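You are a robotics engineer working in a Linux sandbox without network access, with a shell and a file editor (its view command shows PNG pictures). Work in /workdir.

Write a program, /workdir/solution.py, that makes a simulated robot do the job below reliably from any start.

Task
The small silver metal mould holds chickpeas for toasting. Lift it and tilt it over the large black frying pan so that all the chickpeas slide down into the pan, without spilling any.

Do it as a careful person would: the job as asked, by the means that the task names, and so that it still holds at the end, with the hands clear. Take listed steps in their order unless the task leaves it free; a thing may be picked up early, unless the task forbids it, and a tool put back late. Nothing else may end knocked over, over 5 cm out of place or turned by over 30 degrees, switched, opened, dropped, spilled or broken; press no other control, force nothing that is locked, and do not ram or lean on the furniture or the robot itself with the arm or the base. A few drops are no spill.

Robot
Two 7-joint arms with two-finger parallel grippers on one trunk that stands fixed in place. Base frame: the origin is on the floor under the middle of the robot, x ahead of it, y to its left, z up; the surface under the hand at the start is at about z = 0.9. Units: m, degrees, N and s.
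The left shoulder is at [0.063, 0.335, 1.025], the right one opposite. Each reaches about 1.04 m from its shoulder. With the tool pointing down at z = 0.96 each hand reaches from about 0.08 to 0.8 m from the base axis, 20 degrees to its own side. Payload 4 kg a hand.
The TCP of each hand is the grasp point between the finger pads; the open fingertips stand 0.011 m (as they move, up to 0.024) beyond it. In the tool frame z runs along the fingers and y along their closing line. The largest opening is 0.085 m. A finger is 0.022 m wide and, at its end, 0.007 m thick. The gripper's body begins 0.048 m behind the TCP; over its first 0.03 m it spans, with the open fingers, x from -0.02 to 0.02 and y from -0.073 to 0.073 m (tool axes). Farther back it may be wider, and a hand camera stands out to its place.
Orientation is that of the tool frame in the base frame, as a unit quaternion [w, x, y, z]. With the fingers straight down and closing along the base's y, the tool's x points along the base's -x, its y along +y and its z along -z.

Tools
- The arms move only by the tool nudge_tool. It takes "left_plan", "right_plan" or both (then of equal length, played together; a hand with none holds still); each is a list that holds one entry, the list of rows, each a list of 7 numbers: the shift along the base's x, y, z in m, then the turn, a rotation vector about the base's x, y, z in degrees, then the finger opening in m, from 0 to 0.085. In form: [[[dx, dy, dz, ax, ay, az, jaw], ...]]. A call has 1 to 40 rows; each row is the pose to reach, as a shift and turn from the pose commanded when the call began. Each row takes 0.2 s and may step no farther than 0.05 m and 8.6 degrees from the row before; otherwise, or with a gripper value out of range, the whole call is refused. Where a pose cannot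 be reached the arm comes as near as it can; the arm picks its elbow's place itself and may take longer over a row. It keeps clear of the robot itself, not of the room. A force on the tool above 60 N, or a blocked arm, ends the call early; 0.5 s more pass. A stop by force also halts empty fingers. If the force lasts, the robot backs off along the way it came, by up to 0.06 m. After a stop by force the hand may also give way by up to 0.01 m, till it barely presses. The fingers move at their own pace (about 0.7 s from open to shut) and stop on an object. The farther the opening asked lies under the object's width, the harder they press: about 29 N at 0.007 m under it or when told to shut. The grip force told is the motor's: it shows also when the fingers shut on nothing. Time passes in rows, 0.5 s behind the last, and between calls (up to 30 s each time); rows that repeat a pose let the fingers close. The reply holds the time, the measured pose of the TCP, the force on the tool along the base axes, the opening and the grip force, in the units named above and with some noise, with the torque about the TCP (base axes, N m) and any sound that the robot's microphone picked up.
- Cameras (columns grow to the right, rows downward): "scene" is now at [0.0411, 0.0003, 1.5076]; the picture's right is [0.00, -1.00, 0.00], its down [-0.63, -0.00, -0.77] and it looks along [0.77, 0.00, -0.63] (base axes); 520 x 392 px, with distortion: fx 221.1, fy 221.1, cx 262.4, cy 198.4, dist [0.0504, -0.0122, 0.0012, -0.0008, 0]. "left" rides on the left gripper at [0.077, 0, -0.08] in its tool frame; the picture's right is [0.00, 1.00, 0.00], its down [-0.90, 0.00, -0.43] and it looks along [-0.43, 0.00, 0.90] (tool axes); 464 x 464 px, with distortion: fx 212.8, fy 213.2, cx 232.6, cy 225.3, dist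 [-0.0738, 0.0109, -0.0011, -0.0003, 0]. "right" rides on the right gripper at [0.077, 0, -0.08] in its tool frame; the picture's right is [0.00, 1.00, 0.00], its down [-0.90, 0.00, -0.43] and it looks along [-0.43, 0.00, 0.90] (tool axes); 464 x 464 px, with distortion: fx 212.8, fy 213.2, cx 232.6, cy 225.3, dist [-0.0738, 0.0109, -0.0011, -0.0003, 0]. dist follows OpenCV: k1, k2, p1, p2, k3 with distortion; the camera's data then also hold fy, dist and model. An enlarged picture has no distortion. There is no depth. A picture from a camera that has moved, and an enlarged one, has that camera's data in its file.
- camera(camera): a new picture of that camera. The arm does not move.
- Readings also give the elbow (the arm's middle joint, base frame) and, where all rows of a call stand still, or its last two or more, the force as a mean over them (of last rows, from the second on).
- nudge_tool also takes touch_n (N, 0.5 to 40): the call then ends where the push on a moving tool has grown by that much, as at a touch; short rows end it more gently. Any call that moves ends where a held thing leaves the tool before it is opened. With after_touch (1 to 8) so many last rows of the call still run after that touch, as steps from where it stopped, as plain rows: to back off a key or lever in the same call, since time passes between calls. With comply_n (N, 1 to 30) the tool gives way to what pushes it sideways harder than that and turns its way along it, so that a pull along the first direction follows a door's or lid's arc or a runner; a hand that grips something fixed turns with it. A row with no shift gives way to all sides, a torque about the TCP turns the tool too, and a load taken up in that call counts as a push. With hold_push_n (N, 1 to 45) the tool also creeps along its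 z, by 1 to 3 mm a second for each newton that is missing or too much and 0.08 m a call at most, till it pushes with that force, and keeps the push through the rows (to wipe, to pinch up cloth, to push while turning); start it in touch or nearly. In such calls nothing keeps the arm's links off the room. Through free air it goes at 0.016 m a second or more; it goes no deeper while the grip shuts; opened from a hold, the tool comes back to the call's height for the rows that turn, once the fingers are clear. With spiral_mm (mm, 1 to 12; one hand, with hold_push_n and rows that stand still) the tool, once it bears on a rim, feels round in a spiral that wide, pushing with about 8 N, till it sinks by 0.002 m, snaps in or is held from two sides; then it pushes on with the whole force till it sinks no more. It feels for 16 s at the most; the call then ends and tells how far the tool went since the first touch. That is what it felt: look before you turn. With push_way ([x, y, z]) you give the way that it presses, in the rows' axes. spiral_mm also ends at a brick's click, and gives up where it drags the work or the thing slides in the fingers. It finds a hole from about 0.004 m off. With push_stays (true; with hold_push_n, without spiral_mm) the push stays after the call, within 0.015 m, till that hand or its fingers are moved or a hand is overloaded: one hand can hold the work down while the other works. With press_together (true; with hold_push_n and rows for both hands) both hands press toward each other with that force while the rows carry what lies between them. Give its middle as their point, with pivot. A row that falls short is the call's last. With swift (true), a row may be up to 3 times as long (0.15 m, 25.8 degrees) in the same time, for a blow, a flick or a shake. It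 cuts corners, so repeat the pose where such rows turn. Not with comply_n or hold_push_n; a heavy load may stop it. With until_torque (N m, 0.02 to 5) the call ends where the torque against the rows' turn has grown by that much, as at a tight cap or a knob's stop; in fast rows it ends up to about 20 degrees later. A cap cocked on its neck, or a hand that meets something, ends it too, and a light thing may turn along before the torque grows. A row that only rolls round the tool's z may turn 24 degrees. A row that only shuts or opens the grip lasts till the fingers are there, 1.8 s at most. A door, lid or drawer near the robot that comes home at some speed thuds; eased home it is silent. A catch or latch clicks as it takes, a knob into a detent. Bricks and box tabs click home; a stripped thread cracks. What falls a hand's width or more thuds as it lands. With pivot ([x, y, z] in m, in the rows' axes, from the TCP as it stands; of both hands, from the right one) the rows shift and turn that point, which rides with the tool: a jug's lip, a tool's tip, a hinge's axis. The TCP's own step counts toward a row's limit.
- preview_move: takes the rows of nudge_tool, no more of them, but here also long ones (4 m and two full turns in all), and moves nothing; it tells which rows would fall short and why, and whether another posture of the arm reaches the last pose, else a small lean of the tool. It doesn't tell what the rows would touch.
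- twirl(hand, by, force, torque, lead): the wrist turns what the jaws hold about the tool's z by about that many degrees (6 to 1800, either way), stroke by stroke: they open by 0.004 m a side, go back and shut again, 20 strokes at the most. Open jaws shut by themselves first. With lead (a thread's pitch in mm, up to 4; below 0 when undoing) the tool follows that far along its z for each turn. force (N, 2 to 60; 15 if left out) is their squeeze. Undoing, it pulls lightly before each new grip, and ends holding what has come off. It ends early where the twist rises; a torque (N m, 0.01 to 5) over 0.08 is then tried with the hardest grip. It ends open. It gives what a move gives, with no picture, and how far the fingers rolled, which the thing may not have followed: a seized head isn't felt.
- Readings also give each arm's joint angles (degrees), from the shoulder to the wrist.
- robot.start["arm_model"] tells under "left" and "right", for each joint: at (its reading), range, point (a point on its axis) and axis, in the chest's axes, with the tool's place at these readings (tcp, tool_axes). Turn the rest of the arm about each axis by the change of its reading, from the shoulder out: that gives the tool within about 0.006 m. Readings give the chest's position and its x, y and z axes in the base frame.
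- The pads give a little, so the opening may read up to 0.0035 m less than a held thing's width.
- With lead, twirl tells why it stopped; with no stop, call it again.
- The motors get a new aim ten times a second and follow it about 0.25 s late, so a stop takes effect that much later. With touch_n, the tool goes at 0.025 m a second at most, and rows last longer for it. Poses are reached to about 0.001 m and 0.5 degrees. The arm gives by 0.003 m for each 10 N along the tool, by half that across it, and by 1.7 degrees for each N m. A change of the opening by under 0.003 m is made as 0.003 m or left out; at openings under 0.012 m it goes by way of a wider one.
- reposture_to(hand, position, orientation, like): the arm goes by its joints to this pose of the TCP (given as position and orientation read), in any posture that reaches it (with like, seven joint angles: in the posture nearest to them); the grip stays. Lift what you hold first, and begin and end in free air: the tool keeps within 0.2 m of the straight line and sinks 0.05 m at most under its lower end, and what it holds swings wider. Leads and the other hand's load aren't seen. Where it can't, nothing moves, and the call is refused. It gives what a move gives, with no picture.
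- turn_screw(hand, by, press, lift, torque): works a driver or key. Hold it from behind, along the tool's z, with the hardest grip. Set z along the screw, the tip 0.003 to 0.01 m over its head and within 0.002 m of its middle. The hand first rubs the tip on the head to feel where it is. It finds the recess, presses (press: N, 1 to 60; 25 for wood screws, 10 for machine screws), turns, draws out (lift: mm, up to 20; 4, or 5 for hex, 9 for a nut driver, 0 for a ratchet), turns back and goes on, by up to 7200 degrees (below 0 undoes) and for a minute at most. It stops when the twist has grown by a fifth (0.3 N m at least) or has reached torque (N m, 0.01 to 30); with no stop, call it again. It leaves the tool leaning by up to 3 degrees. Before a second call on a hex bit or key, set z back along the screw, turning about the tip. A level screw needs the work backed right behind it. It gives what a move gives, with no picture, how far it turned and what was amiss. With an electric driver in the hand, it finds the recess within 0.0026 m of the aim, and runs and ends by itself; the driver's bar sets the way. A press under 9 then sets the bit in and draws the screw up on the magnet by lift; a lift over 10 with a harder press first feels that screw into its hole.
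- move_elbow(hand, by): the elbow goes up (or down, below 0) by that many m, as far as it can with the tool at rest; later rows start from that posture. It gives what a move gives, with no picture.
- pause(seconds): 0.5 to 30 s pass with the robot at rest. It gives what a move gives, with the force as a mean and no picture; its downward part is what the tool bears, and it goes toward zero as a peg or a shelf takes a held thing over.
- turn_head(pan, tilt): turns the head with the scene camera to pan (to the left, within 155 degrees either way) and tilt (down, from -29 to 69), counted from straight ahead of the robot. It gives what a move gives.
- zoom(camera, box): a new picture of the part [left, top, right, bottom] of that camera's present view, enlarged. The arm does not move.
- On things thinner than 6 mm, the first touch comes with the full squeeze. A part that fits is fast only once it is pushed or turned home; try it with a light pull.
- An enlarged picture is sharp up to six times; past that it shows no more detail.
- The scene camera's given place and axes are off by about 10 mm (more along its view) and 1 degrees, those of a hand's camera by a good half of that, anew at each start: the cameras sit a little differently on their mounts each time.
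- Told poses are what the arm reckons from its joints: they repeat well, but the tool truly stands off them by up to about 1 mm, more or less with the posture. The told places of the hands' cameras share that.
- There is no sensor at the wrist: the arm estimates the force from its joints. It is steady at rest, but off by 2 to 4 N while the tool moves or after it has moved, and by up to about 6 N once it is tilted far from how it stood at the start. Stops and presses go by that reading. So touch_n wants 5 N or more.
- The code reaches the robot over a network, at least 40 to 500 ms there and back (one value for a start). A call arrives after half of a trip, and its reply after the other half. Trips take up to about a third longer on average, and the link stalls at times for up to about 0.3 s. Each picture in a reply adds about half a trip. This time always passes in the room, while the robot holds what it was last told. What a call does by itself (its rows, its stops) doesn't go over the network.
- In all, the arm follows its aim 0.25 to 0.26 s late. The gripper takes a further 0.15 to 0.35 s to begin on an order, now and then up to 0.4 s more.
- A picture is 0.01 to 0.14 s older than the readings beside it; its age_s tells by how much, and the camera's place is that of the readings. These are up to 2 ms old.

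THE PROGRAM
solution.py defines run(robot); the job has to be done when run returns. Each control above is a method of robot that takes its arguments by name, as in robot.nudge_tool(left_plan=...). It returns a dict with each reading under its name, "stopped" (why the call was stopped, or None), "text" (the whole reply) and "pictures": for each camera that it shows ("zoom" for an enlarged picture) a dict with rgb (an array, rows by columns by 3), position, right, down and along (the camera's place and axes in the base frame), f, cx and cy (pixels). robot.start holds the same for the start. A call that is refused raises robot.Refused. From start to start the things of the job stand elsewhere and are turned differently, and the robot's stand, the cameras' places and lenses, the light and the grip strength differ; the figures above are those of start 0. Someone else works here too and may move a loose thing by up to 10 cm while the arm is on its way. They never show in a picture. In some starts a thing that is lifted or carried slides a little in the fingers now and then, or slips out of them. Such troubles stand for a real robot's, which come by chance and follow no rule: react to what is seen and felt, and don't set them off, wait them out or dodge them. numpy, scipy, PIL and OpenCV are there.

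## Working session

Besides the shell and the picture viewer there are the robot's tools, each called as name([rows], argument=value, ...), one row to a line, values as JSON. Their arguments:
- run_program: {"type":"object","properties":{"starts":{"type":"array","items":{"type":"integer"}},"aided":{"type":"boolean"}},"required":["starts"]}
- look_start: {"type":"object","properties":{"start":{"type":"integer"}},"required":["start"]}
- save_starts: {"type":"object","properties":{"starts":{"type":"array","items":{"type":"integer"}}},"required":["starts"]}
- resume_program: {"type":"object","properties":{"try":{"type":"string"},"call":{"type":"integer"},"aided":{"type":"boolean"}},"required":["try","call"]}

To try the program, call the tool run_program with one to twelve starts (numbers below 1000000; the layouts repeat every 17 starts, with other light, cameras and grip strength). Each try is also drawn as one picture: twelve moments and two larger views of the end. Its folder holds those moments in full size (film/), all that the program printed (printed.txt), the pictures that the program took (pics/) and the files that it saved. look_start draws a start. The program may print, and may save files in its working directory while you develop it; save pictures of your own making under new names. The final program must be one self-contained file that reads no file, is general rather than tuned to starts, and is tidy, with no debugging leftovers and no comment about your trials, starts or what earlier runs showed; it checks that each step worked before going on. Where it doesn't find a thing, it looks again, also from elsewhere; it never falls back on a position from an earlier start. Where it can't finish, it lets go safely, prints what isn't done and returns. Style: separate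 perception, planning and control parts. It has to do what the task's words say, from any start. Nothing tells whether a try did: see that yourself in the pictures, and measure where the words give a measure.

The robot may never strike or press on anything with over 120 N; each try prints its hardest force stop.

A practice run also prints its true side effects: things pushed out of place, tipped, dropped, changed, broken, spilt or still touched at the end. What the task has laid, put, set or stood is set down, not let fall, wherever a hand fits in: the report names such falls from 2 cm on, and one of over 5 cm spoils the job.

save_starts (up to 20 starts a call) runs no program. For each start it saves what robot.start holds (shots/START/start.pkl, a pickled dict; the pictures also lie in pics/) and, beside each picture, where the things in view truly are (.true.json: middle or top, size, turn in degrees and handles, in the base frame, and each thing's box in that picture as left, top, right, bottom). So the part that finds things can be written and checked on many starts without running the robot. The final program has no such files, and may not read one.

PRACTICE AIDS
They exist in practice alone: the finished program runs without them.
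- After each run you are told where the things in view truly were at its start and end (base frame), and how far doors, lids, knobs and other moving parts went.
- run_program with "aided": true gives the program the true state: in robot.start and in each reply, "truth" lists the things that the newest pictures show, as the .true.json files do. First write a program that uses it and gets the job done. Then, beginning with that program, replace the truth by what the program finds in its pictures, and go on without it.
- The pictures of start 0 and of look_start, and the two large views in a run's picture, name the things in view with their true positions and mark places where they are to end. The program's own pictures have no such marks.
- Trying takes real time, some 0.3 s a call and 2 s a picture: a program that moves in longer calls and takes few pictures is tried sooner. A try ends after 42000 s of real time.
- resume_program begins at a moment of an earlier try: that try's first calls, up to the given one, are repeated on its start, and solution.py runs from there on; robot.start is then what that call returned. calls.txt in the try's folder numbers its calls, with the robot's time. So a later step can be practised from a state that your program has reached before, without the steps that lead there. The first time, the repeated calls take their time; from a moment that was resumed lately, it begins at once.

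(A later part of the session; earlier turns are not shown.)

```bash
cd /workdir && ls -la . dev runs && cat solution.py
```

```text
.:
total 36
drwxr-xr-x  7 agent agent 4096 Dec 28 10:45 .
drwxr-xr-x 22 root  root  4096 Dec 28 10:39 ..
drwxr-xr-x  2 agent agent 4096 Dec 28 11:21 dev
drwxr-xr-x  2 agent agent 4096 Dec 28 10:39 pics
drwxr-xr-x 26 agent agent 4096 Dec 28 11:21 runs
drwxr-xr-x 19 agent agent 4096 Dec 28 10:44 shots
-rw-r--r--  1 agent agent 7334 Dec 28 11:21 solution.py
drwxr-xr-x  3 agent agent 4096 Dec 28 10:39 start0

dev:
total 48
drwxr-xr-x 2 agent agent 4096 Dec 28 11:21 .
drwxr-xr-x 7 agent agent 4096 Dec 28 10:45 ..
-rw-r--r-- 1 agent agent 1543 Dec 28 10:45 base.py
-rw-r--r-- 1 agent agent 8682 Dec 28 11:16 collect1.py
-rw-r--r-- 1 agent agent 9195 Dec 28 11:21 collect2.py
-rw-r--r-- 1 agent agent 1052 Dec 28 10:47 geo.py
-rw-r--r-- 1 agent agent 1257 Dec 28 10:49 kin.py
-rw-r--r-- 1 agent agent  575 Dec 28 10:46 sheet.py

runs:
total 104
drwxr-xr-x 26 agent agent 4096 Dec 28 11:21 .
drwxr-xr-x  7 agent agent 4096 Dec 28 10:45 ..
drwxr-xr-x  4 agent agent 4096 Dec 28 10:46 002_start0
drwxr-xr-x  4 agent agent 4096 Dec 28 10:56 003_start0
drwxr-xr-x  4 agent agent 4096 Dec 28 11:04 004_start1
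drwxr-xr-x  4 agent agent 4096 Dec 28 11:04 004_start10
drwxr-xr-x  4 agent agent 4096 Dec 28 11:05 004_start13
drwxr-xr-x  4 agent agent 4096 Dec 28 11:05 004_start14
drwxr-xr-x  4 agent agent 4096 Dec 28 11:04 004_start2
drwxr-xr-x  4 agent agent 4096 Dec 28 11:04 004_start3
drwxr-xr-x  4 agent agent 4096 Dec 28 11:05 004_start4
drwxr-xr-x  4 agent agent 4096 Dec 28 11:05 004_start5
drwxr-xr-x  4 agent agent 4096 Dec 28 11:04 004_start6
drwxr-xr-x  4 agent agent 4096 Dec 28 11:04 004_start7
drwxr-xr-x  4 agent agent 4096 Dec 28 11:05 004_start8
drwxr-xr-x  4 agent agent 4096 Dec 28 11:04 004_start9
drwxr-xr-x  4 agent agent 4096 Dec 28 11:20 005_start10
drwxr-xr-x  4 agent agent 4096 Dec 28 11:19 005_start15
drwxr-xr-x  4 agent agent 4096 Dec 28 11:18 005_start2
drwxr-xr-x  4 agent agent 4096 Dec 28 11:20 005_start5
drwxr-xr-x  4 agent agent 4096 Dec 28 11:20 005_start6
drwxr-xr-x  4 agent agent 4096 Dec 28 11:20 005_start9
drwxr-xr-x  4 agent agent 4096 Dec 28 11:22 006_start0
drwxr-xr-x  4 agent agent 4096 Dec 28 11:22 006_start11
drwxr-xr-x  4 agent agent 4096 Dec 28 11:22 006_start2
drwxr-xr-x  4 agent agent 4096 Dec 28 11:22 006_start5
import numpy as np, pickle
from scipy.spatial.transform import Rotation as Rot
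def rot_of(q): return Rot.from_quat([q[1],q[2],q[3],q[0]]).as_matrix()
def quat_of(R):
    x,y,z,w=Rot.from_matrix(R).as_quat(); return [float(w),float(x),float(y),float(z)]
def tool(yaw,pitch,roll=0):
    """z points along heading yaw, pitch below horizontal; roll 0: camera on top"""
    y,p=np.radians([yaw,pitch])
    z=np.array([np.cos(y)*np.cos(p),np.sin(y)*np.cos(p),-np.sin(p)])
    x=np.array([np.cos(y)*np.sin(p),np.sin(y)*np.sin(p),np.cos(p)])
    R=np.column_stack([x,np.cross(z,x),z])
    return R@Rot.from_euler('z',roll,degrees=True).as_matrix()
class Dev:
    def __init__(s,robot):
        s.r=robot; s.last=robot.start; s.n=0
        s.cmd={h:(np.array(robot.start[h+'_position']),rot_of(robot.start[h+'_orientation'])) for h in('left','right')}
        s.jaw={'left':.085,'right':.085}
    def go(s,h,p,R,jaw=None,step=0.04,turn=7,**kw):
        p0,R0=s.cmd[h]; p=np.array(p,float)
        if jaw is not None: s.jaw[h]=jaw
        rv=Rot.from_matrix(R@R0.T).as_rotvec()
        n=int(max(1,np.ceil(np.linalg.norm(p-p0)/step),np.ceil(np.degrees(np.linalg.norm(rv))/turn)))
        rows=[[*map(float,(p-p0)*k/n),*map(float,np.degrees(rv)*k/n),s.jaw[h]] for k in range(1,n+1)]
        s.last=s.r.nudge_tool(**{h+'_plan':[rows]},**kw); s.cmd[h]=(p,R)
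        print('go',h,np.round(p,3),s.last[h+'_position'],s.last[h+'_joint angles'],s.last['stopped'])
        return s.last
    def save(s,name,rep):
        pickle.dump(rep,open(name+'.pkl','wb'))
class Kin:
    def __init__(s,start,h):
        m=start['arm_model'][h]; A=np.array(start['chest axes']).T; c=np.array(start['chest position'])
        s.at=np.array(m['at']); s.lim=np.array(m['range'])
        s.pt=np.array(m['point'])@A.T+c; s.ax=np.array(m['axis'])@A.T; s.ax/=np.linalg.norm(s.ax,axis=1)[:,None]
        s.tcp=A@m['tcp']+c; s.R=A@np.array(m['tool_axes']).T
    def fk(s,q):
        R=np.eye(3);t=np.zeros(3);P=[];W=[]
        Rs=Rot.from_rotvec(s.ax*np.radians(np.array(q)-s.at)[:,None]).as_matrix()
        for i in range(7):
            P.append(R@s.pt[i]+t);W.append(R@s.ax[i])
            t=t+R@(s.pt[i]-Rs[i]@s.pt[i]);R=R@Rs[i]
        return R@s.tcp+t,R@s.R,np.array(P),np.array(W)
    def ik(s,p,R,q0,rest=None,it=80):
        q=np.array(q0,float)
        for _ in range(it):
            x,Rx,P,W=s.fk(q)
            e=np.r_[p-x,0.3*Rot.from_matrix(R@Rx.T).as_rotvec()]
            J=np.vstack([np.cross(W,x-P).T,0.3*W.T]); Ji=J.T@np.linalg.inv(J@J.T+1e-4*np.eye(6))
            dq=Ji@e
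            if rest is not None: dq+=(np.eye(7)-Ji@J)@(np.array([0,0,.2,0,0,0,0])*np.radians(rest-q))
            dq*=min(1,0.3/np.abs(dq).max())
            q=np.clip(q+np.degrees(dq),s.lim[:,0],s.lim[:,1])
        return q,np.linalg.norm(e)
GZ=0.944
LOG=[]
def print(*a): LOG.append(' '.join(map(str,a)))
class A:
    def __init__(s,robot):
        s.r=robot; s.last=robot.start; s.jaw={'left':.085,'right':.085}; s.log=[]; s.brief=[]; s.T={}
    def pose(s,h='left'): return np.array(s.last[h+'_position']),rot_of(s.last[h+'_orientation'])
    def rows(s,h,poses):
        p0,R0=s.pose(h)
        return [[*map(float,p-p0),*map(float,Rot.from_matrix(R@R0.T).as_rotvec(degrees=True)),s.jaw[h]] for p,R in poses]
    def path(s,poses,h='left',**kw):
        L=s.last=s.r.nudge_tool(**{h+'_plan':[s.rows(h,poses)]},**kw)
        print(' path',L['time_s'],np.round(poses[-1][0],3),L[h+'_position'],round(np.degrees(Rot.from_matrix(poses[-1][1]@rot_of(L[h+'_orientation']).T).magnitude()),1),L[h+'_joint angles'],L[h+'_finger_gap'],L[h+'_ft_force'],L['stopped'],[l for l in L['text'].split('\n') if 'sound' in l or 'hear' in l])
    def go(s,p,R,step=.035,turn=6,**kw):
        p0,R0=s.pose(); rv=Rot.from_matrix(R@R0.T).as_rotvec()
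        n=int(max(2,np.ceil(np.linalg.norm(p-p0)/step),np.ceil(np.degrees(np.linalg.norm(rv))/turn)))
        s.path([(p0+(p-p0)*t,Rot.from_rotvec(rv*t).as_matrix()@R0) for t in np.linspace(0,1,n+1)[1:]],**kw)
    def pic(s,label,cam='left',box=None):
        r=s.r.camera(camera=cam) if box is None else s.r.zoom(camera=cam,box=[int(v) for v in box])
        pic=r['pictures'][cam if box is None else 'zoom']
        T={t['name']:t for t in r['truth']}; s.T.update(T)
        s.log.append(dict(label=label,cam=cam,pic=pic,pose=s.pose(),truth={k:v for k,v in s.T.items() if 'moves' not in v}))
        m=T.get('flan mould'); p=T.get('large frying pan')
        if m:
            P,R=s.pose(); v=R.T@(np.array(m['centre'])-P)*1000; s.brief.append((label,f"{label[:5]}:{s.last['left_finger_gap']*1000:.1f}/{v[0]:.0f},{v[2]:.0f}/{m['tilt']}")); print(label,'mould',m['centre'],m['yaw'],m['tilt'],'in tool',np.round(R.T@(np.array(m['centre'])-P),3),'pan',p and p['centre'])
        return pic
    def mould(s): return np.array([*s.T['flan mould']['centre'][:2],GZ])
    def pan(s): return np.array(s.T['large frying pan']['centre'])+[0.015,0.098,0]
def pix(c,P):
    Q=np.array([c['right'],c['down'],c['along']])@(P-c['position']); return np.array([c['cx'],c['cy']])+c['f']*Q[:2]/Q[2]
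def box(c,P,h):
    H,W=c['rgb'].shape[:2]; hw=np.array([h,h*H/W]); u=np.clip(pix(c,P),hw,[W,H]-hw); return [*(u-hw),*(u+hw)]

import sys
def run(robot):
    a=A(robot); K=Kin(robot.start,'left'); sh=K.pt[1]
    def T(): return [t for t in a.last['truth'] if t['name']=='flan mould'][0]
    p,R=a.pose('right'); c=np.array([.06,-.33,0]); az=np.degrees(np.arctan2(*(p-c)[1::-1]))
    a.path([(c+M@(p-c),M@R) for M in [Rot.from_euler('z',(-45-az)*t,degrees=True).as_matrix() for t in np.linspace(0,1,15)[1:]]],h='right')
    S=(sh+[.42,0,.13],tool(-45,25)); q0,e=K.ik(*S,[-42,4,0,116,111,-76,-63],rest=np.zeros(7))
    a.last=robot.reposture_to(hand='left',position=list(map(float,S[0])),orientation=quat_of(S[1]),like=list(map(float,q0)))
    a.last=robot.camera(camera='scene'); a.last=robot.camera(camera='left')
    home=np.array(T()['centre']); out=[]
    V=[(z,j,f) for f in(0,30) for z in(.944,.948) for j in(.05,.062)]
    rng=np.random.default_rng(int(home[0]*1e4)); V=[V[i] for i in rng.permutation(8)]+[V[i] for i in rng.permutation(4)]
    for z,j,f in V:
        t=T()
        if t['tilt']>10: out.append('TIPPED'); break
        m=np.array([*t['centre'][:2],z]); az=np.degrees(np.arctan2(*(m-sh)[1::-1]))
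        for d in range(25,120,5):
            if np.linalg.norm(m-0.31*tool(az-d,15)[:,2]-sh)>.33: break
        h=az-d+15; h-=(h-t['yaw']-f)%60; R=tool(h,15); hd=tool(h,0)[:,2]
        a.jaw['left']=.085
        a.go(m-.075*hd+[0,0,.06],R); a.go(m-.075*hd,R,step=.03); a.go(m,R,step=.02)
        a.jaw['left']=j; a.path([(m,R)]*2); tr=[]
        def note():
            P,Q=a.pose(); t=T(); v=Q.T@(np.array(t['centre'])-P)*1000; tr.append(f"{a.last['left_finger_gap']*1000:.0f}/{v[0]:.0f},{v[2]:.0f}"); return a.last['stopped'] is None
        note(); F=a.last['left_gripper_force']; up=np.r_[home[:2],z]
        for p,Q in[(m+[0,0,.06],R),(up+[.1,-.15,.12],tool(h+20,15)),(up+[.1,-.15,.12],tool(h+20,30,35)),(up+[0,0,.1],R),(up+[0,0,.004],R)]:
            a.go(p,Q,step=.025,turn=5)
            if not note(): tr.append('LOST'); break
        out.append(f"{z} {j} {f} {F:.0f}N "+' '.join(tr)+f" t{T()['tilt']}")
        a.jaw['left']=.085; a.path([a.pose()]*2); p,Q=a.pose(); a.go(p-.075*hd+[0,0,.01],Q)
    sys.stdout.write('\n'.join(out)+'\n')
```

```bash
cd /workdir && cat dev/collect2.py && cat dev/geo.py
```

```text
import numpy as np, pickle
from scipy.spatial.transform import Rotation as Rot
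def rot_of(q): return Rot.from_quat([q[1],q[2],q[3],q[0]]).as_matrix()
def quat_of(R):
    x,y,z,w=Rot.from_matrix(R).as_quat(); return [float(w),float(x),float(y),float(z)]
def tool(yaw,pitch,roll=0):
    """z points along heading yaw, pitch below horizontal; roll 0: camera on top"""
    y,p=np.radians([yaw,pitch])
    z=np.array([np.cos(y)*np.cos(p),np.sin(y)*np.cos(p),-np.sin(p)])
    x=np.array([np.cos(y)*np.sin(p),np.sin(y)*np.sin(p),np.cos(p)])
    R=np.column_stack([x,np.cross(z,x),z])
    return R@Rot.from_euler('z',roll,degrees=True).as_matrix()
class Dev:
    def __init__(s,robot):
        s.r=robot; s.last=robot.start; s.n=0
        s.cmd={h:(np.array(robot.start[h+'_position']),rot_of(robot.start[h+'_orientation'])) for h in('left','right')}
        s.jaw={'left':.085,'right':.085}
    def go(s,h,p,R,jaw=None,step=0.04,turn=7,**kw):
        p0,R0=s.cmd[h]; p=np.array(p,float)
        if jaw is not None: s.jaw[h]=jaw
        rv=Rot.from_matrix(R@R0.T).as_rotvec()
        n=int(max(1,np.ceil(np.linalg.norm(p-p0)/step),np.ceil(np.degrees(np.linalg.norm(rv))/turn)))
        rows=[[*map(float,(p-p0)*k/n),*map(float,np.degrees(rv)*k/n),s.jaw[h]] for k in range(1,n+1)]
        s.last=s.r.nudge_tool(**{h+'_plan':[rows]},**kw); s.cmd[h]=(p,R)
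        print('go',h,np.round(p,3),s.last[h+'_position'],s.last[h+'_joint angles'],s.last['stopped'])
        return s.last
    def save(s,name,rep):
        pickle.dump(rep,open(name+'.pkl','wb'))
class Kin:
    def __init__(s,start,h):
        m=start['arm_model'][h]; A=np.array(start['chest axes']).T; c=np.array(start['chest position'])
        s.at=np.array(m['at']); s.lim=np.array(m['range'])
        s.pt=np.array(m['point'])@A.T+c; s.ax=np.array(m['axis'])@A.T; s.ax/=np.linalg.norm(s.ax,axis=1)[:,None]
        s.tcp=A@m['tcp']+c; s.R=A@np.array(m['tool_axes']).T
    def fk(s,q):
        R=np.eye(3);t=np.zeros(3);P=[];W=[]
        Rs=Rot.from_rotvec(s.ax*np.radians(np.array(q)-s.at)[:,None]).as_matrix()
        for i in range(7):
            P.append(R@s.pt[i]+t);W.append(R@s.ax[i])
            t=t+R@(s.pt[i]-Rs[i]@s.pt[i]);R=R@Rs[i]
        return R@s.tcp+t,R@s.R,np.array(P),np.array(W)
    def ik(s,p,R,q0,rest=None,it=80):
        q=np.array(q0,float)
        for _ in range(it):
            x,Rx,P,W=s.fk(q)
            e=np.r_[p-x,0.3*Rot.from_matrix(R@Rx.T).as_rotvec()]
            J=np.vstack([np.cross(W,x-P).T,0.3*W.T]); Ji=J.T@np.linalg.inv(J@J.T+1e-4*np.eye(6))
            dq=Ji@e
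            if rest is not None: dq+=(np.eye(7)-Ji@J)@(np.array([0,0,.2,0,0,0,0])*np.radians(rest-q))
            dq*=min(1,0.3/np.abs(dq).max())
            q=np.clip(q+np.degrees(dq),s.lim[:,0],s.lim[:,1])
        return q,np.linalg.norm(e)
GZ=0.944
LOG=[]
def print(*a): LOG.append(' '.join(map(str,a)))
class A:
    def __init__(s,robot):
        s.r=robot; s.last=robot.start; s.jaw={'left':.085,'right':.085}; s.log=[]; s.brief=[]; s.T={}
    def pose(s,h='left'): return np.array(s.last[h+'_position']),rot_of(s.last[h+'_orientation'])
    def rows(s,h,poses):
        p0,R0=s.pose(h)
        return [[*map(float,p-p0),*map(float,Rot.from_matrix(R@R0.T).as_rotvec(degrees=True)),s.jaw[h]] for p,R in poses]
    def path(s,poses,h='left',**kw):
        L=s.last=s.r.nudge_tool(**{h+'_plan':[s.rows(h,poses)]},**kw)
        print(' path',L['time_s'],np.round(poses[-1][0],3),L[h+'_position'],round(np.degrees(Rot.from_matrix(poses[-1][1]@rot_of(L[h+'_orientation']).T).magnitude()),1),L[h+'_joint angles'],L[h+'_finger_gap'],L[h+'_ft_force'],L['stopped'],[l for l in L['text'].split('\n') if 'sound' in l or 'hear' in l])
    def go(s,p,R,step=.035,turn=6,**kw):
        p0,R0=s.pose(); rv=Rot.from_matrix(R@R0.T).as_rotvec()
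        n=int(max(2,np.ceil(np.linalg.norm(p-p0)/step),np.ceil(np.degrees(np.linalg.norm(rv))/turn)))
        s.path([(p0+(p-p0)*t,Rot.from_rotvec(rv*t).as_matrix()@R0) for t in np.linspace(0,1,n+1)[1:]],**kw)
    def pic(s,label,cam='left',box=None):
        r=s.r.camera(camera=cam) if box is None else s.r.zoom(camera=cam,box=[int(v) for v in box])
        pic=r['pictures'][cam if box is None else 'zoom']
        T={t['name']:t for t in r['truth']}; s.T.update(T)
        s.log.append(dict(label=label,cam=cam,pic=pic,pose=s.pose(),truth={k:v for k,v in s.T.items() if 'moves' not in v}))
        m=T.get('flan mould'); p=T.get('large frying pan')
        if m:
            P,R=s.pose(); v=R.T@(np.array(m['centre'])-P)*1000; s.brief.append((label,f"{label[:5]}:{s.last['left_finger_gap']*1000:.1f}/{v[0]:.0f},{v[2]:.0f}/{m['tilt']}")); print(label,'mould',m['centre'],m['yaw'],m['tilt'],'in tool',np.round(R.T@(np.array(m['centre'])-P),3),'pan',p and p['centre'])
        return pic
    def mould(s): return np.array([*s.T['flan mould']['centre'][:2],GZ])
    def pan(s): return np.array(s.T['large frying pan']['centre'])+[0.015,0.098,0]
def pix(c,P):
    Q=np.array([c['right'],c['down'],c['along']])@(P-c['position']); return np.array([c['cx'],c['cy']])+c['f']*Q[:2]/Q[2]
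def box(c,P,h):
    H,W=c['rgb'].shape[:2]; hw=np.array([h,h*H/W]); u=np.clip(pix(c,P),hw,[W,H]-hw); return [*(u-hw),*(u+hw)]
def job(a,robot):
    K=Kin(robot.start,'left'); sh=K.pt[1]
    plans={}
    for h,side in(('left',1),('right',-1)):
        p,R=a.pose(h); c=np.array([.06,.33*side,0]); az=np.degrees(np.arctan2(*(p-c)[1::-1])); ps=[]
        for t in np.linspace(0,1,15)[1:]:
            M=Rot.from_euler('z',(side*45-az)*t,degrees=True).as_matrix(); ps.append((c+M@(p-c),M@R))
        plans[h+'_plan']=[a.rows(h,ps)]
    a.last=robot.nudge_tool(**plans); print(a.last['left_joint angles'],a.last['right_joint angles'],a.last['right_position'])
    a.last=robot.turn_head(pan=0,tilt=42)
    c=a.pic('survey','scene')
    a.pic('survey_mould','scene',box(c,a.mould(),45)); a.pic('survey_pan','scene',box(c,a.pan(),70))
    S=(sh+[.42,0,.13],tool(-45,25)); q0,e=K.ik(*S,[-42,4,0,116,111,-76,-63],rest=np.zeros(7))
    a.last=robot.reposture_to(hand='left',position=list(map(float,S[0])),orientation=quat_of(S[1]),like=list(map(float,q0))); print(a.last['time_s'],a.last['left_joint angles'])
    a.pic('stage')
    for attempt in range(4):
        m=a.mould(); az=np.degrees(np.arctan2(*(m-sh)[1::-1]))
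        for d in range(25,120,5):
            R=tool(az-d,15); w=m-0.31*R[:,2]
            if np.linalg.norm(w-sh)>.33: break
        h=az-d; hd=tool(h,0)[:,2]; rim=m+[0,0,.949-GZ]
        moved=False
        for lab,p,Rr in [('lookA',rim-0.18*tool(h,32)[:,2],tool(h,30,-40)),('lookB',rim-0.18*tool(h,32)[:,2],tool(h,30,40)),('hover',m-.075*hd+[0,0,.06],R),('front',m-.075*hd,R),('around',m,R)]:
            a.go(p,Rr,**({'step':.015} if lab in('front','around') else {})); a.pic(lab)
            if np.linalg.norm(a.mould()-m)>.004:
                print('MOVED at',lab,a.mould()-m); moved=True
                if lab in('front','around'): a.go(m-.075*hd,R); a.go(m-.075*hd+[0,0,.1],R)
                break
        if not moved: break
    a.jaw['left']=.05; a.path([(m,R)]*2); a.pic('gripped')
    a.go(m+[0,0,.12],R,step=.02); a.pic('lifted')
    if a.last['left_finger_gap']<.055: return
    pan=a.pan(); aim=pan+[-.035,-.02,0]; hp=np.degrees(np.arctan2(*(aim-sh)[1::-1])); hd2=tool(hp,0)[:,2]
    a.go(np.r_[(pan-.2*hd2)[:2],1.10],tool(hp,15),step=.03,turn=4); a.pic('before_pan')
    if a.last['left_finger_gap']<.055: return
    pan=a.pan(); aim=pan+[-.035,-.02,0]
    D=np.linalg.norm((aim-sh)[:2])
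    for be in range(40,10,-1):
        if np.hypot(D-.31*np.cos(np.radians(be)),1.02+.31*np.sin(np.radians(be))-sh[2])<.712: break
    print('D',D,'beta',be)
    sb,cb=np.sin(np.radians(be)),np.cos(np.radians(be)); al=np.radians(15)
    rho=lambda th:np.degrees(np.arccos(np.clip((np.cos(np.radians(th))-sb*np.sin(al))/(cb*np.cos(al)),-1,1)))
    z=0.957+0.015+max(0.073*cb-.048*sb,.027-.096*sb-.085*cb*np.cos(np.radians(rho(120)))); print('z',z,'rho',rho(120))
    P=np.r_[aim[:2],z]
    a.go(np.r_[aim[:2],1.055],tool(hp,15),step=.03); a.pic('above_pan')
    a.go(np.r_[aim[:2],1.04],tool(hp,be,35),turn=4); a.pic('half_tilt'); a.pic('half_tilt_scene','scene',box(c,a.pan(),70))
    a.go(P,tool(hp,be,rho(70)),turn=4)
    a.go(P,tool(hp,be,rho(120)),turn=2.5); a.path([a.pose()]*4)
    a.pic('tilted'); a.pic('tilted_scene','scene',box(c,a.pan(),70))
    a.go(np.r_[aim[:2],1.04],tool(hp,be,35))
    a.go(np.r_[aim[:2],1.055],tool(hp,15)); a.pic('after')
    if a.last['left_finger_gap']<.055: return
    a.go(m+[0,0,.12],R); a.pic('back')
    a.go(m+[0,0,.012],R,step=.025); a.go(m-[0,0,.008],R,step=.004,touch_n=6)
    a.jaw['left']=.085; a.path([a.pose()]*2)
    a.go(m-.075*hd+[0,0,.003],R,step=.02); a.go(rim-0.18*tool(h,32)[:,2],tool(h,30)); a.pic('released')
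    a.pic('end_pan','scene',box(c,a.pan(),70))
def run(robot):
    a=A(robot)
    try: job(a,robot)
    finally:
        pickle.dump(a.log,open('log.pkl','wb')); open('long.txt','w').write('\n'.join(LOG))
        import sys; sys.stdout.write(' '.join(t for l,t in a.brief if l in('gripped','lifted','before_pan','above_pan','half_tilt','tilted','after','back'))+'\n'+'\n'.join(l[:200] for l in LOG if 'MOVED' in l or 'left the' in l)+'\n')
import numpy as np, json, cv2, pickle
from PIL import Image
def load(path):
    c=json.load(open(path[:-4]+'.json')); c['rgb']=np.array(Image.open(path).convert('RGB'))
    for k in('position','right','down','along'): c[k]=np.array(c[k])
    return c
def KD(c):
    return np.array([[c['f'],0,c['cx']],[0,c.get('fy',c['f']),c['cy']],[0,0,1.]]), np.array(c.get('dist',np.zeros(5)),float)
def rays(c,uv):
    K,D=KD(c); n=cv2.undistortPoints(np.array(uv,float).reshape(-1,1,2),K,D).reshape(-1,2)
    return n[:,:1]*c['right']+n[:,1:]*c['down']+c['along']
def proj(c,P):
    K,D=KD(c); Q=(np.array(P,float).reshape(-1,3)-c['position'])@np.array([c['right'],c['down'],c['along']]).T
    return cv2.projectPoints(Q,np.zeros(3),np.zeros(3),K,D)[0].reshape(-1,2)
def onplane(c,uv,z):
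    r=rays(c,uv); return c['position']+r*((z-c['position'][2])/r[:,2:])
def tri(obs):
    A=np.zeros((3,3));b=np.zeros(3)
    for c,uv in obs:
        r=rays(c,[uv])[0]; r/=np.linalg.norm(r); M=np.eye(3)-np.outer(r,r); A+=M;b+=M@c['position']
    return np.linalg.solve(A,b)
```

```bash
cd /workdir && python - <<'E'
s=open('solution.py').read()
s=s.replace("a.last=robot.camera(camera='scene'); a.last=robot.camera(camera='left')","a.last={**a.last,**robot.camera(camera='scene')}; a.last={**a.last,**robot.camera(camera='left')}")
open('solution.py','w').write(s); open('dev/griptest.py','w').write(s)
E
grep -n "a.last={" solution.py
```

```text
94:    a.last={**a.last,**robot.camera(camera='scene')}; a.last={**a.last,**robot.camera(camera='left')}
```

run_program(starts=[2,5,0,11], aided=true)

```text
start 2: the program ran to its end; ended at 216 s after 128 calls; force stops 0; side effects: none; picture: runs/007_start2/film.png
truly, at the start (base frame, m): flan mould middle [0.526, 0.39, 0.924], turned -162.0 degrees; large frying pan middle [0.787, -0.283, 0.951], turned -98.0 degrees; oven function knob middle [0.362, -0.223, 0.8], turned to 0.0 degrees (shut 0.0, open 180.0); dishwasher delay button middle [0.338, 0.176, 0.783], slid to -0.0 (shut 0.0, open 0.002); dishwasher half load button middle [0.338, 0.139, 0.783], slid to -0.0 (shut 0.0, open 0.002); oven temperature knob middle [0.362, -0.293, 0.8], turned to 0.0 degrees (shut 0.0, open 275.0)
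truly, at the end (base frame, m): flan mould middle [0.525, 0.387, 0.924], turned -168.0 degrees; large frying pan middle [0.787, -0.283, 0.951], turned -98.0 degrees; dishwasher auto button middle [0.338, 0.437, 0.783], slid to -0.0 (shut 0.0, open 0.002); dishwasher eco button middle [0.338, 0.469, 0.783], slid to -0.0 (shut 0.0, open 0.002); dishwasher intensive button middle [0.338, 0.405, 0.783], slid to -0.0 (shut 0.0, open 0.002); dishwasher power button middle [0.338, 0.513, 0.783], slid to -0.0 (shut 0.0, open 0.002); dishwasher quick button middle [0.338, 0.373, 0.783], slid to -0.0 (shut 0.0, open 0.002); sponge middle [0.41, -0.75, 0.916]; dishwasher delay button middle [0.338, 0.176, 0.783], slid to -0.0 (shut 0.0, open 0.002); tongs arm middle [0.826, 0.439, 0.996], turned to 0.2 degrees (shut 0.0, open 18.0); saucepan middle [0.551, -0.402, 0.967], turned 75.0 degrees; kitchen tongs middle [0.854, 0.432, 1.02], turned 167.0 degrees; nylon scraper middle [0.841, 0.509, 1.011], turned 73.0 degrees; dishwasher half load button middle [0.338, 0.139, 0.783], slid to -0.0 (shut 0.0, open 0.002); utensil crock middle [0.865, 0.493, 0.97], turned -90.0 degrees; wooden fork middle [0.852, 0.526, 1.029], turned 88.0 degrees
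truly, parts that move: oven function knob turns from 0 (shut) to 180 (open) degrees: 0 at the start, 0 to 0 on the way, 0 at the end; dishwasher delay button slides from 0 (shut) to 2 (open) mm: -0 at the start, -0 to -0 on the way, -0 at the end; dishwasher half load button slides from 0 (shut) to 2 (open) mm: -0 at the start, -0 to -0 on the way, -0 at the end; oven temperature knob turns from 0 (shut) to 275 (open) degrees: 0 at the start, 0 to 0 on the way, 0 at the end; front right ring knob turns from 0 (shut) to 240 (open) degrees: 0 at the start, 0 to 0 on the way, 0 at the end; back right ring knob turns from 0 (shut) to 240 (open) degrees: 0 at the start, 0 to 0 on the way, 0 at the end; microwave door turns from 0 (shut) to 100 (open) degrees: 0 at the start, 0 to 0 on the way, 0 at the end; back left ring knob turns from 0 (shut) to 240 (open) degrees: 0 at the start, 0 to 0 on the way, 0 at the end
0.948 0.062 0 18N 66/-23,7 66/-23,6 66/-23,7 66/-23,7 66/-25,7 66/-25,7 t5
0.948 0.05 30 37N 76/-23,7 76/-23,7 75/-24,5 75/-25,6 75/-25,4 75/-24,5 t4
0.948 0.05 0 37N 66/-24,7 50/-69,67 LOST t0
0.944 0.05 30 37N 76/-19,5 76/-19,5 76/-19,5 76/-19,5 76/-19,5 76/-19,5 t1
0.944 0.05 0 37N 66/-20,5 66/-19,5 66/-21,6 66/-21,6 65/-22,6 65/-22,6 t8
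0.944 0.062 30 36N 76/-19,7 76/-18,7 76/-19,6 76/-19,7 76/-19,7 76/-19,6 t0
0.948 0.062 30 37N 76/-23,8 76/-23,8 76/-23,7 76/-23,7 76/-23,8 76/-23,7 t0
0.944 0.062 0 18N 66/-20,5 62/-68,57 LOST t0
0.948 0.05 0 37N 66/-23,7 66/-22,7 66/-23,8 66/-23,8 66/-23,7 66/-23,8 t2
0.944 0.05 0 36N 66/-18,6 66/-18,5 66/-18,5 66/-19,5 66/-19,6 65/-20,6 t9
0.944 0.062 0 17N 66/-20,6 66/-19,6 66/-20,6 66/-20,6 66/-20,5 66/-19,7 t0
0.948 0.062 0 17N 66/-23,7 66/-24,7 66/-24,7 66/-25,8 66/-25,8 66/-25,7 t6

start 5: the program ran to its end; ended at 174 s after 103 calls; force stops 0; side effects: flanera tipped; spilled 1 ml, and the words allow no drop; picture: runs/007_start5/film.png
truly, at the start (base frame, m): flan mould middle [0.497, 0.347, 0.924], turned 130.0 degrees; large frying pan middle [0.787, -0.283, 0.951], turned -98.0 degrees; oven function knob middle [0.362, -0.223, 0.8], turned to 0.0 degrees (shut 0.0, open 180.0); dishwasher start button middle [0.338, 0.041, 0.783], slid to -0.0 (shut 0.0, open 0.002); oven temperature knob middle [0.362, -0.293, 0.8], turned to 0.0 degrees (shut 0.0, open 275.0)
truly, at the end (base frame, m): flan mould middle [0.616, 0.186, 0.931], turned -150.0 degrees; large frying pan middle [0.787, -0.283, 0.951], turned -98.0 degrees; tongs arm middle [0.826, 0.439, 0.996], turned to 0.2 degrees (shut 0.0, open 18.0); sponge middle [0.41, -0.75, 0.916]; dishwasher delay button middle [0.338, 0.176, 0.783], slid to -0.0 (shut 0.0, open 0.002); kitchen tongs middle [0.854, 0.432, 1.02], turned 167.0 degrees; dishwasher quick button middle [0.338, 0.373, 0.783], slid to -0.0 (shut 0.0, open 0.002); dishwasher half load button middle [0.338, 0.139, 0.783], slid to -0.0 (shut 0.0, open 0.002); dishwasher intensive button middle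 [0.338, 0.405, 0.783], slid to -0.0 (shut 0.0, open 0.002); saucepan middle [0.551, -0.402, 0.967], turned 75.0 degrees; salt jar middle [0.888, 0.367, 0.959], turned -90.0 degrees; dishwasher auto button middle [0.338, 0.437, 0.783], slid to -0.0 (shut 0.0, open 0.002); nylon scraper middle [0.841, 0.509, 1.011], turned 73.0 degrees; dishwasher eco button middle [0.338, 0.469, 0.783], slid to -0.0 (shut 0.0, open 0.002); nylon serving spoon middle [0.89, 0.457, 1.044], turned -53.0 degrees; dishwasher start button middle [0.338, 0.041, 0.783], slid to -0.0 (shut 0.0, open 0.002)
truly, parts that move: oven function knob turns from 0 (shut) to 180 (open) degrees: 0 at the start, 0 to 0 on the way, 0 at the end; dishwasher start button slides from 0 (shut) to 2 (open) mm: -0 at the start, -0 to -0 on the way, -0 at the end; oven temperature knob turns from 0 (shut) to 275 (open) degrees: 0 at the start, 0 to 0 on the way, 0 at the end; front right ring knob turns from 0 (shut) to 240 (open) degrees: 0 at the start, 0 to 0 on the way, 0 at the end; back right ring knob turns from 0 (shut) to 240 (open) degrees: 0 at the start, 0 to 0 on the way, 0 at the end; microwave door turns from 0 (shut) to 100 (open) degrees: 0 at the start, 0 to 0 on the way, 0 at the end; back left ring knob turns from 0 (shut) to 240 (open) degrees: 0 at the start, 0 to 0 on the way, 0 at the end; tongs arm turns from 0 (shut) to 18 (open) degrees: 0.2 at the start, 0.2 to 0.2 on the way, 0.2 at the end
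0.944 0.05 30 44N 76/-20,6 76/-20,6 76/-20,5 76/-21,5 76/-21,6 76/-21,5 t2
0.948 0.05 0 44N 66/-23,8 50/-73,50 LOST t0
0.944 0.062 0 17N 66/-19,5 66/-19,5 66/-20,6 66/-20,6 66/-20,6 66/-20,6 t3
0.948 0.062 30 44N 76/-23,7 76/-23,7 76/-22,8 76/-23,7 76/-23,7 76/-23,7 t1
0.948 0.062 0 16N 66/-24,7 61/-71,59 LOST t0
0.944 0.05 0 44N 66/-19,6 66/-19,6 66/-20,6 66/-21,6 66/-20,6 66/-20,5 t5
0.944 0.062 30 44N 76/-19,6 76/-18,6 75/-19,5 75/-20,5 75/-19,4 75/-19,4 t3
0.948 0.05 30 44N 76/-23,7 76/-23,7 76/-23,8 76/-23,7 76/-23,7 76/-23,7 t0
0.944 0.05 0 43N 66/-19,6 66/-34,19 66/-33,19 66/-34,19 66/-33,19 66/-31,8 t0
0.948 0.05 0 44N 66/-22,7 65/-23,7 50/-94,98 LOST t76
TIPPED

start 0: the program ran to its end; ended at 256 s after 136 calls; force stops 0; side effects: none; picture: runs/007_start0/film.png
truly, at the start (base frame, m): flan mould middle [0.452, 0.338, 0.924], turned -121.0 degrees; large frying pan middle [0.837, -0.283, 0.951], turned -98.0 degrees; dishwasher delay button middle [0.388, 0.176, 0.783], slid to -0.0 (shut 0.0, open 0.002); dishwasher half load button middle [0.388, 0.139, 0.783], slid to -0.0 (shut 0.0, open 0.002); oven function knob middle [0.412, -0.223, 0.8], turned to 0.0 degrees (shut 0.0, open 180.0); dishwasher start button middle [0.388, 0.041, 0.783], slid to -0.0 (shut 0.0, open 0.002)
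truly, at the end (base frame, m): flan mould middle [0.453, 0.337, 0.924], turned -121.0 degrees; large frying pan middle [0.837, -0.283, 0.951], turned -98.0 degrees; dishwasher intensive button middle [0.388, 0.405, 0.783], slid to -0.0 (shut 0.0, open 0.002); dishwasher quick button middle [0.388, 0.373, 0.783], slid to -0.0 (shut 0.0, open 0.002); dishwasher auto button middle [0.388, 0.437, 0.783], slid to -0.0 (shut 0.0, open 0.002); dishwasher eco button middle [0.388, 0.469, 0.783], slid to -0.0 (shut 0.0, open 0.002); dishwasher power button middle [0.388, 0.513, 0.783], slid to -0.0 (shut 0.0, open 0.002); dishwasher delay button middle [0.388, 0.176, 0.783], slid to -0.0 (shut 0.0, open 0.002); dishwasher half load button middle [0.388, 0.139, 0.783], slid to -0.0 (shut 0.0, open 0.002); sponge middle [0.46, -0.75, 0.916]; saucepan middle [0.601, -0.402, 0.967], turned 75.0 degrees; dishwasher start button middle [0.388, 0.041, 0.783], slid to -0.0 (shut 0.0, open 0.002); front right ring knob middle [0.412, -0.58, 0.8], turned to 0.0 degrees (shut 0.0, open 240.0); back right ring knob middle [0.412, -0.511, 0.8], turned to 0.0 degrees (shut 0.0, open 240.0); washer start button middle [0.351, 0.783, 0.776], slid to -0.0 (shut 0.0, open 0.002); back left ring knob middle [0.412, -0.442, 0.8], turned to 0.0 degrees (shut 0.0, open 240.0)
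truly, parts that move: dishwasher delay button slides from 0 (shut) to 2 (open) mm: -0 at the start, -0 to -0 on the way, -0 at the end; dishwasher half load button slides from 0 (shut) to 2 (open) mm: -0 at the start, -0 to -0 on the way, -0 at the end; oven function knob turns from 0 (shut) to 180 (open) degrees: 0 at the start, 0 to 0 on the way, 0 at the end; dishwasher start button slides from 0 (shut) to 2 (open) mm: -0 at the start, -0 to -0 on the way, -0 at the end; front right ring knob turns from 0 (shut) to 240 (open) degrees: 0 at the start, 0 to 0 on the way, 0 at the end; back right ring knob turns from 0 (shut) to 240 (open) degrees: 0 at the start, 0 to 0 on the way, 0 at the end; microwave door turns from 0 (shut) to 100 (open) degrees: 0 at the start, 0 to 0 on the way, 0 at the end; back left ring knob turns from 0 (shut) to 240 (open) degrees: 0 at the start, 0 to 0 on the way, 0 at the end
0.944 0.062 30 29N 76/-18,6 76/-19,6 76/-19,6 76/-19,6 76/-19,6 76/-19,6 t0
0.944 0.05 0 28N 66/-19,6 66/-19,6 66/-18,5 66/-18,6 66/-18,6 66/-18,6 t0
0.948 0.062 30 29N 76/-23,8 76/-23,8 76/-23,7 76/-23,7 76/-23,8 76/-23,7 t0
0.944 0.05 30 29N 76/-19,7 76/-19,7 76/-19,7 76/-19,7 76/-19,7 76/-19,7 t0
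0.948 0.062 0 19N 66/-22,7 66/-22,6 66/-23,6 66/-23,7 66/-23,7 66/-22,7 t1
0.944 0.062 0 19N 66/-20,5 66/-19,5 66/-19,5 66/-19,5 66/-19,5 66/-19,5 t0
0.948 0.05 30 29N 76/-23,6 76/-23,7 76/-23,6 76/-23,6 76/-23,7 76/-24,6 t0
0.948 0.05 0 29N 66/-23,7 66/-24,7 66/-23,7 66/-23,7 66/-23,6 66/-23,7 t0
0.944 0.05 0 29N 66/-19,5 66/-19,5 66/-19,5 66/-19,6 66/-19,5 66/-19,5 t0
0.948 0.062 0 18N 66/-22,6 66/-23,6 66/-23,7 66/-23,7 66/-23,6 66/-23,6 t0
0.944 0.062 0 19N 66/-20,5 66/-19,5 66/-20,5 66/-19,5 66/-20,5 66/-20,5 t0
0.948 0.05 0 29N 66/-23,7 66/-23,7 66/-23,7 66/-22,7 66/-23,6 66/-23,6 t1

start 11: the program ran to its end; ended at 215 s after 125 calls; force stops 0; side effects: none; picture: runs/007_start11/film.png
truly, at the start (base frame, m): flan mould middle [0.61, 0.135, 0.924], turned 4.0 degrees; large frying pan middle [0.787, -0.283, 0.951], turned -98.0 degrees; saucepan middle [0.551, -0.402, 0.967], turned 75.0 degrees; oven function knob middle [0.362, -0.223, 0.8], turned to 0.0 degrees (shut 0.0, open 180.0)
truly, at the end (base frame, m): flan mould middle [0.645, 0.113, 0.924], turned 16.0 degrees; large frying pan middle [0.787, -0.283, 0.951], turned -98.0 degrees; dishwasher delay button middle [0.338, 0.176, 0.783], slid to -0.0 (shut 0.0, open 0.002); dishwasher half load button middle [0.338, 0.139, 0.783], slid to -0.0 (shut 0.0, open 0.002); dishwasher start button middle [0.338, 0.041, 0.783], slid to -0.0 (shut 0.0, open 0.002); tongs arm middle [0.826, 0.439, 0.996], turned to 0.2 degrees (shut 0.0, open 18.0); dishwasher quick button middle [0.338, 0.373, 0.783], slid to -0.0 (shut 0.0, open 0.002); slotted turner middle [0.733, -0.08, 0.951], turned -47.0 degrees; kitchen tongs middle [0.854, 0.432, 1.02], turned 167.0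 degrees; salt jar middle [0.888, 0.367, 0.959], turned -90.0 degrees; dishwasher intensive button middle [0.338, 0.405, 0.783], slid to -0.0 (shut 0.0, open 0.002); sponge middle [0.41, -0.75, 0.916]; saucepan middle [0.551, -0.402, 0.967], turned 75.0 degrees; dishwasher auto button middle [0.338, 0.437, 0.783], slid to -0.0 (shut 0.0, open 0.002); dishwasher eco button middle [0.338, 0.469, 0.783], slid to -0.0 (shut 0.0, open 0.002); nylon serving spoon middle [0.89, 0.457, 1.044], turned -53.0 degrees
truly, parts that move: oven function knob turns from 0 (shut) to 180 (open) degrees: 0 at the start, 0 to 0 on the way, 0 at the end; front right ring knob turns from 0 (shut) to 240 (open) degrees: 0 at the start, 0 to 0 on the way, 0 at the end; back right ring knob turns from 0 (shut) to 240 (open) degrees: 0 at the start, 0 to 0 on the way, 0 at the end; tongs arm turns from 0 (shut) to 18 (open) degrees: 0.2 at the start, 0.2 to 0.2 on the way, 0.2 at the end; dishwasher quick button slides from 0 (shut) to 2 (open) mm: -0 at the start, -0 to -0 on the way, -0 at the end; dishwasher intensive button slides from 0 (shut) to 2 (open) mm: -0 at the start, -0 to -0 on the way, -0 at the end; dishwasher auto button slides from 0 (shut) to 2 (open) mm: -0 at the start, -0 to -0 on the way, -0 at the end; dishwasher eco button slides from 0 (shut) to 2 (open) mm: -0 at the start, -0 to -0 on the way, -0 at the end
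0.944 0.062 30 24N 76/-20,6 76/-19,7 76/-20,5 76/-19,6 76/-20,5 76/-19,6 t3
0.944 0.05 30 24N 76/-20,6 76/-20,6 76/-21,6 75/-21,4 75/-20,5 75/-21,5 t3
0.948 0.062 30 24N 76/-24,8 76/-24,7 76/-23,6 76/-24,7 76/-24,6 76/-24,6 t1
0.948 0.05 30 24N 76/-23,7 76/-23,8 76/-23,6 76/-23,6 76/-24,7 76/-24,7 t1
0.944 0.062 0 19N 66/-19,5 62/-69,51 LOST t0
0.948 0.05 0 24N 66/-23,6 66/-23,6 66/-24,7 66/-24,6 65/-24,6 65/-24,6 t8
0.948 0.062 0 18N 66/-22,7 66/-22,7 66/-23,7 66/-23,6 66/-25,8 65/-26,7 t8
0.944 0.05 0 24N 66/-20,5 66/-20,4 66/-22,6 66/-21,6 66/-23,6 66/-22,6 t6
0.944 0.05 0 24N 66/-19,5 66/-21,10 50/-77,38 LOST t0
0.948 0.062 0 18N 66/-22,6 66/-22,5 66/-24,7 66/-24,7 66/-25,7 66/-24,7 t4
0.944 0.062 0 18N 66/-19,5 66/-19,5 66/-20,5 66/-20,5 66/-21,5 66/-21,5 t3
0.948 0.05 0 24N 66/-23,7 50/-70,60 LOST t0
```

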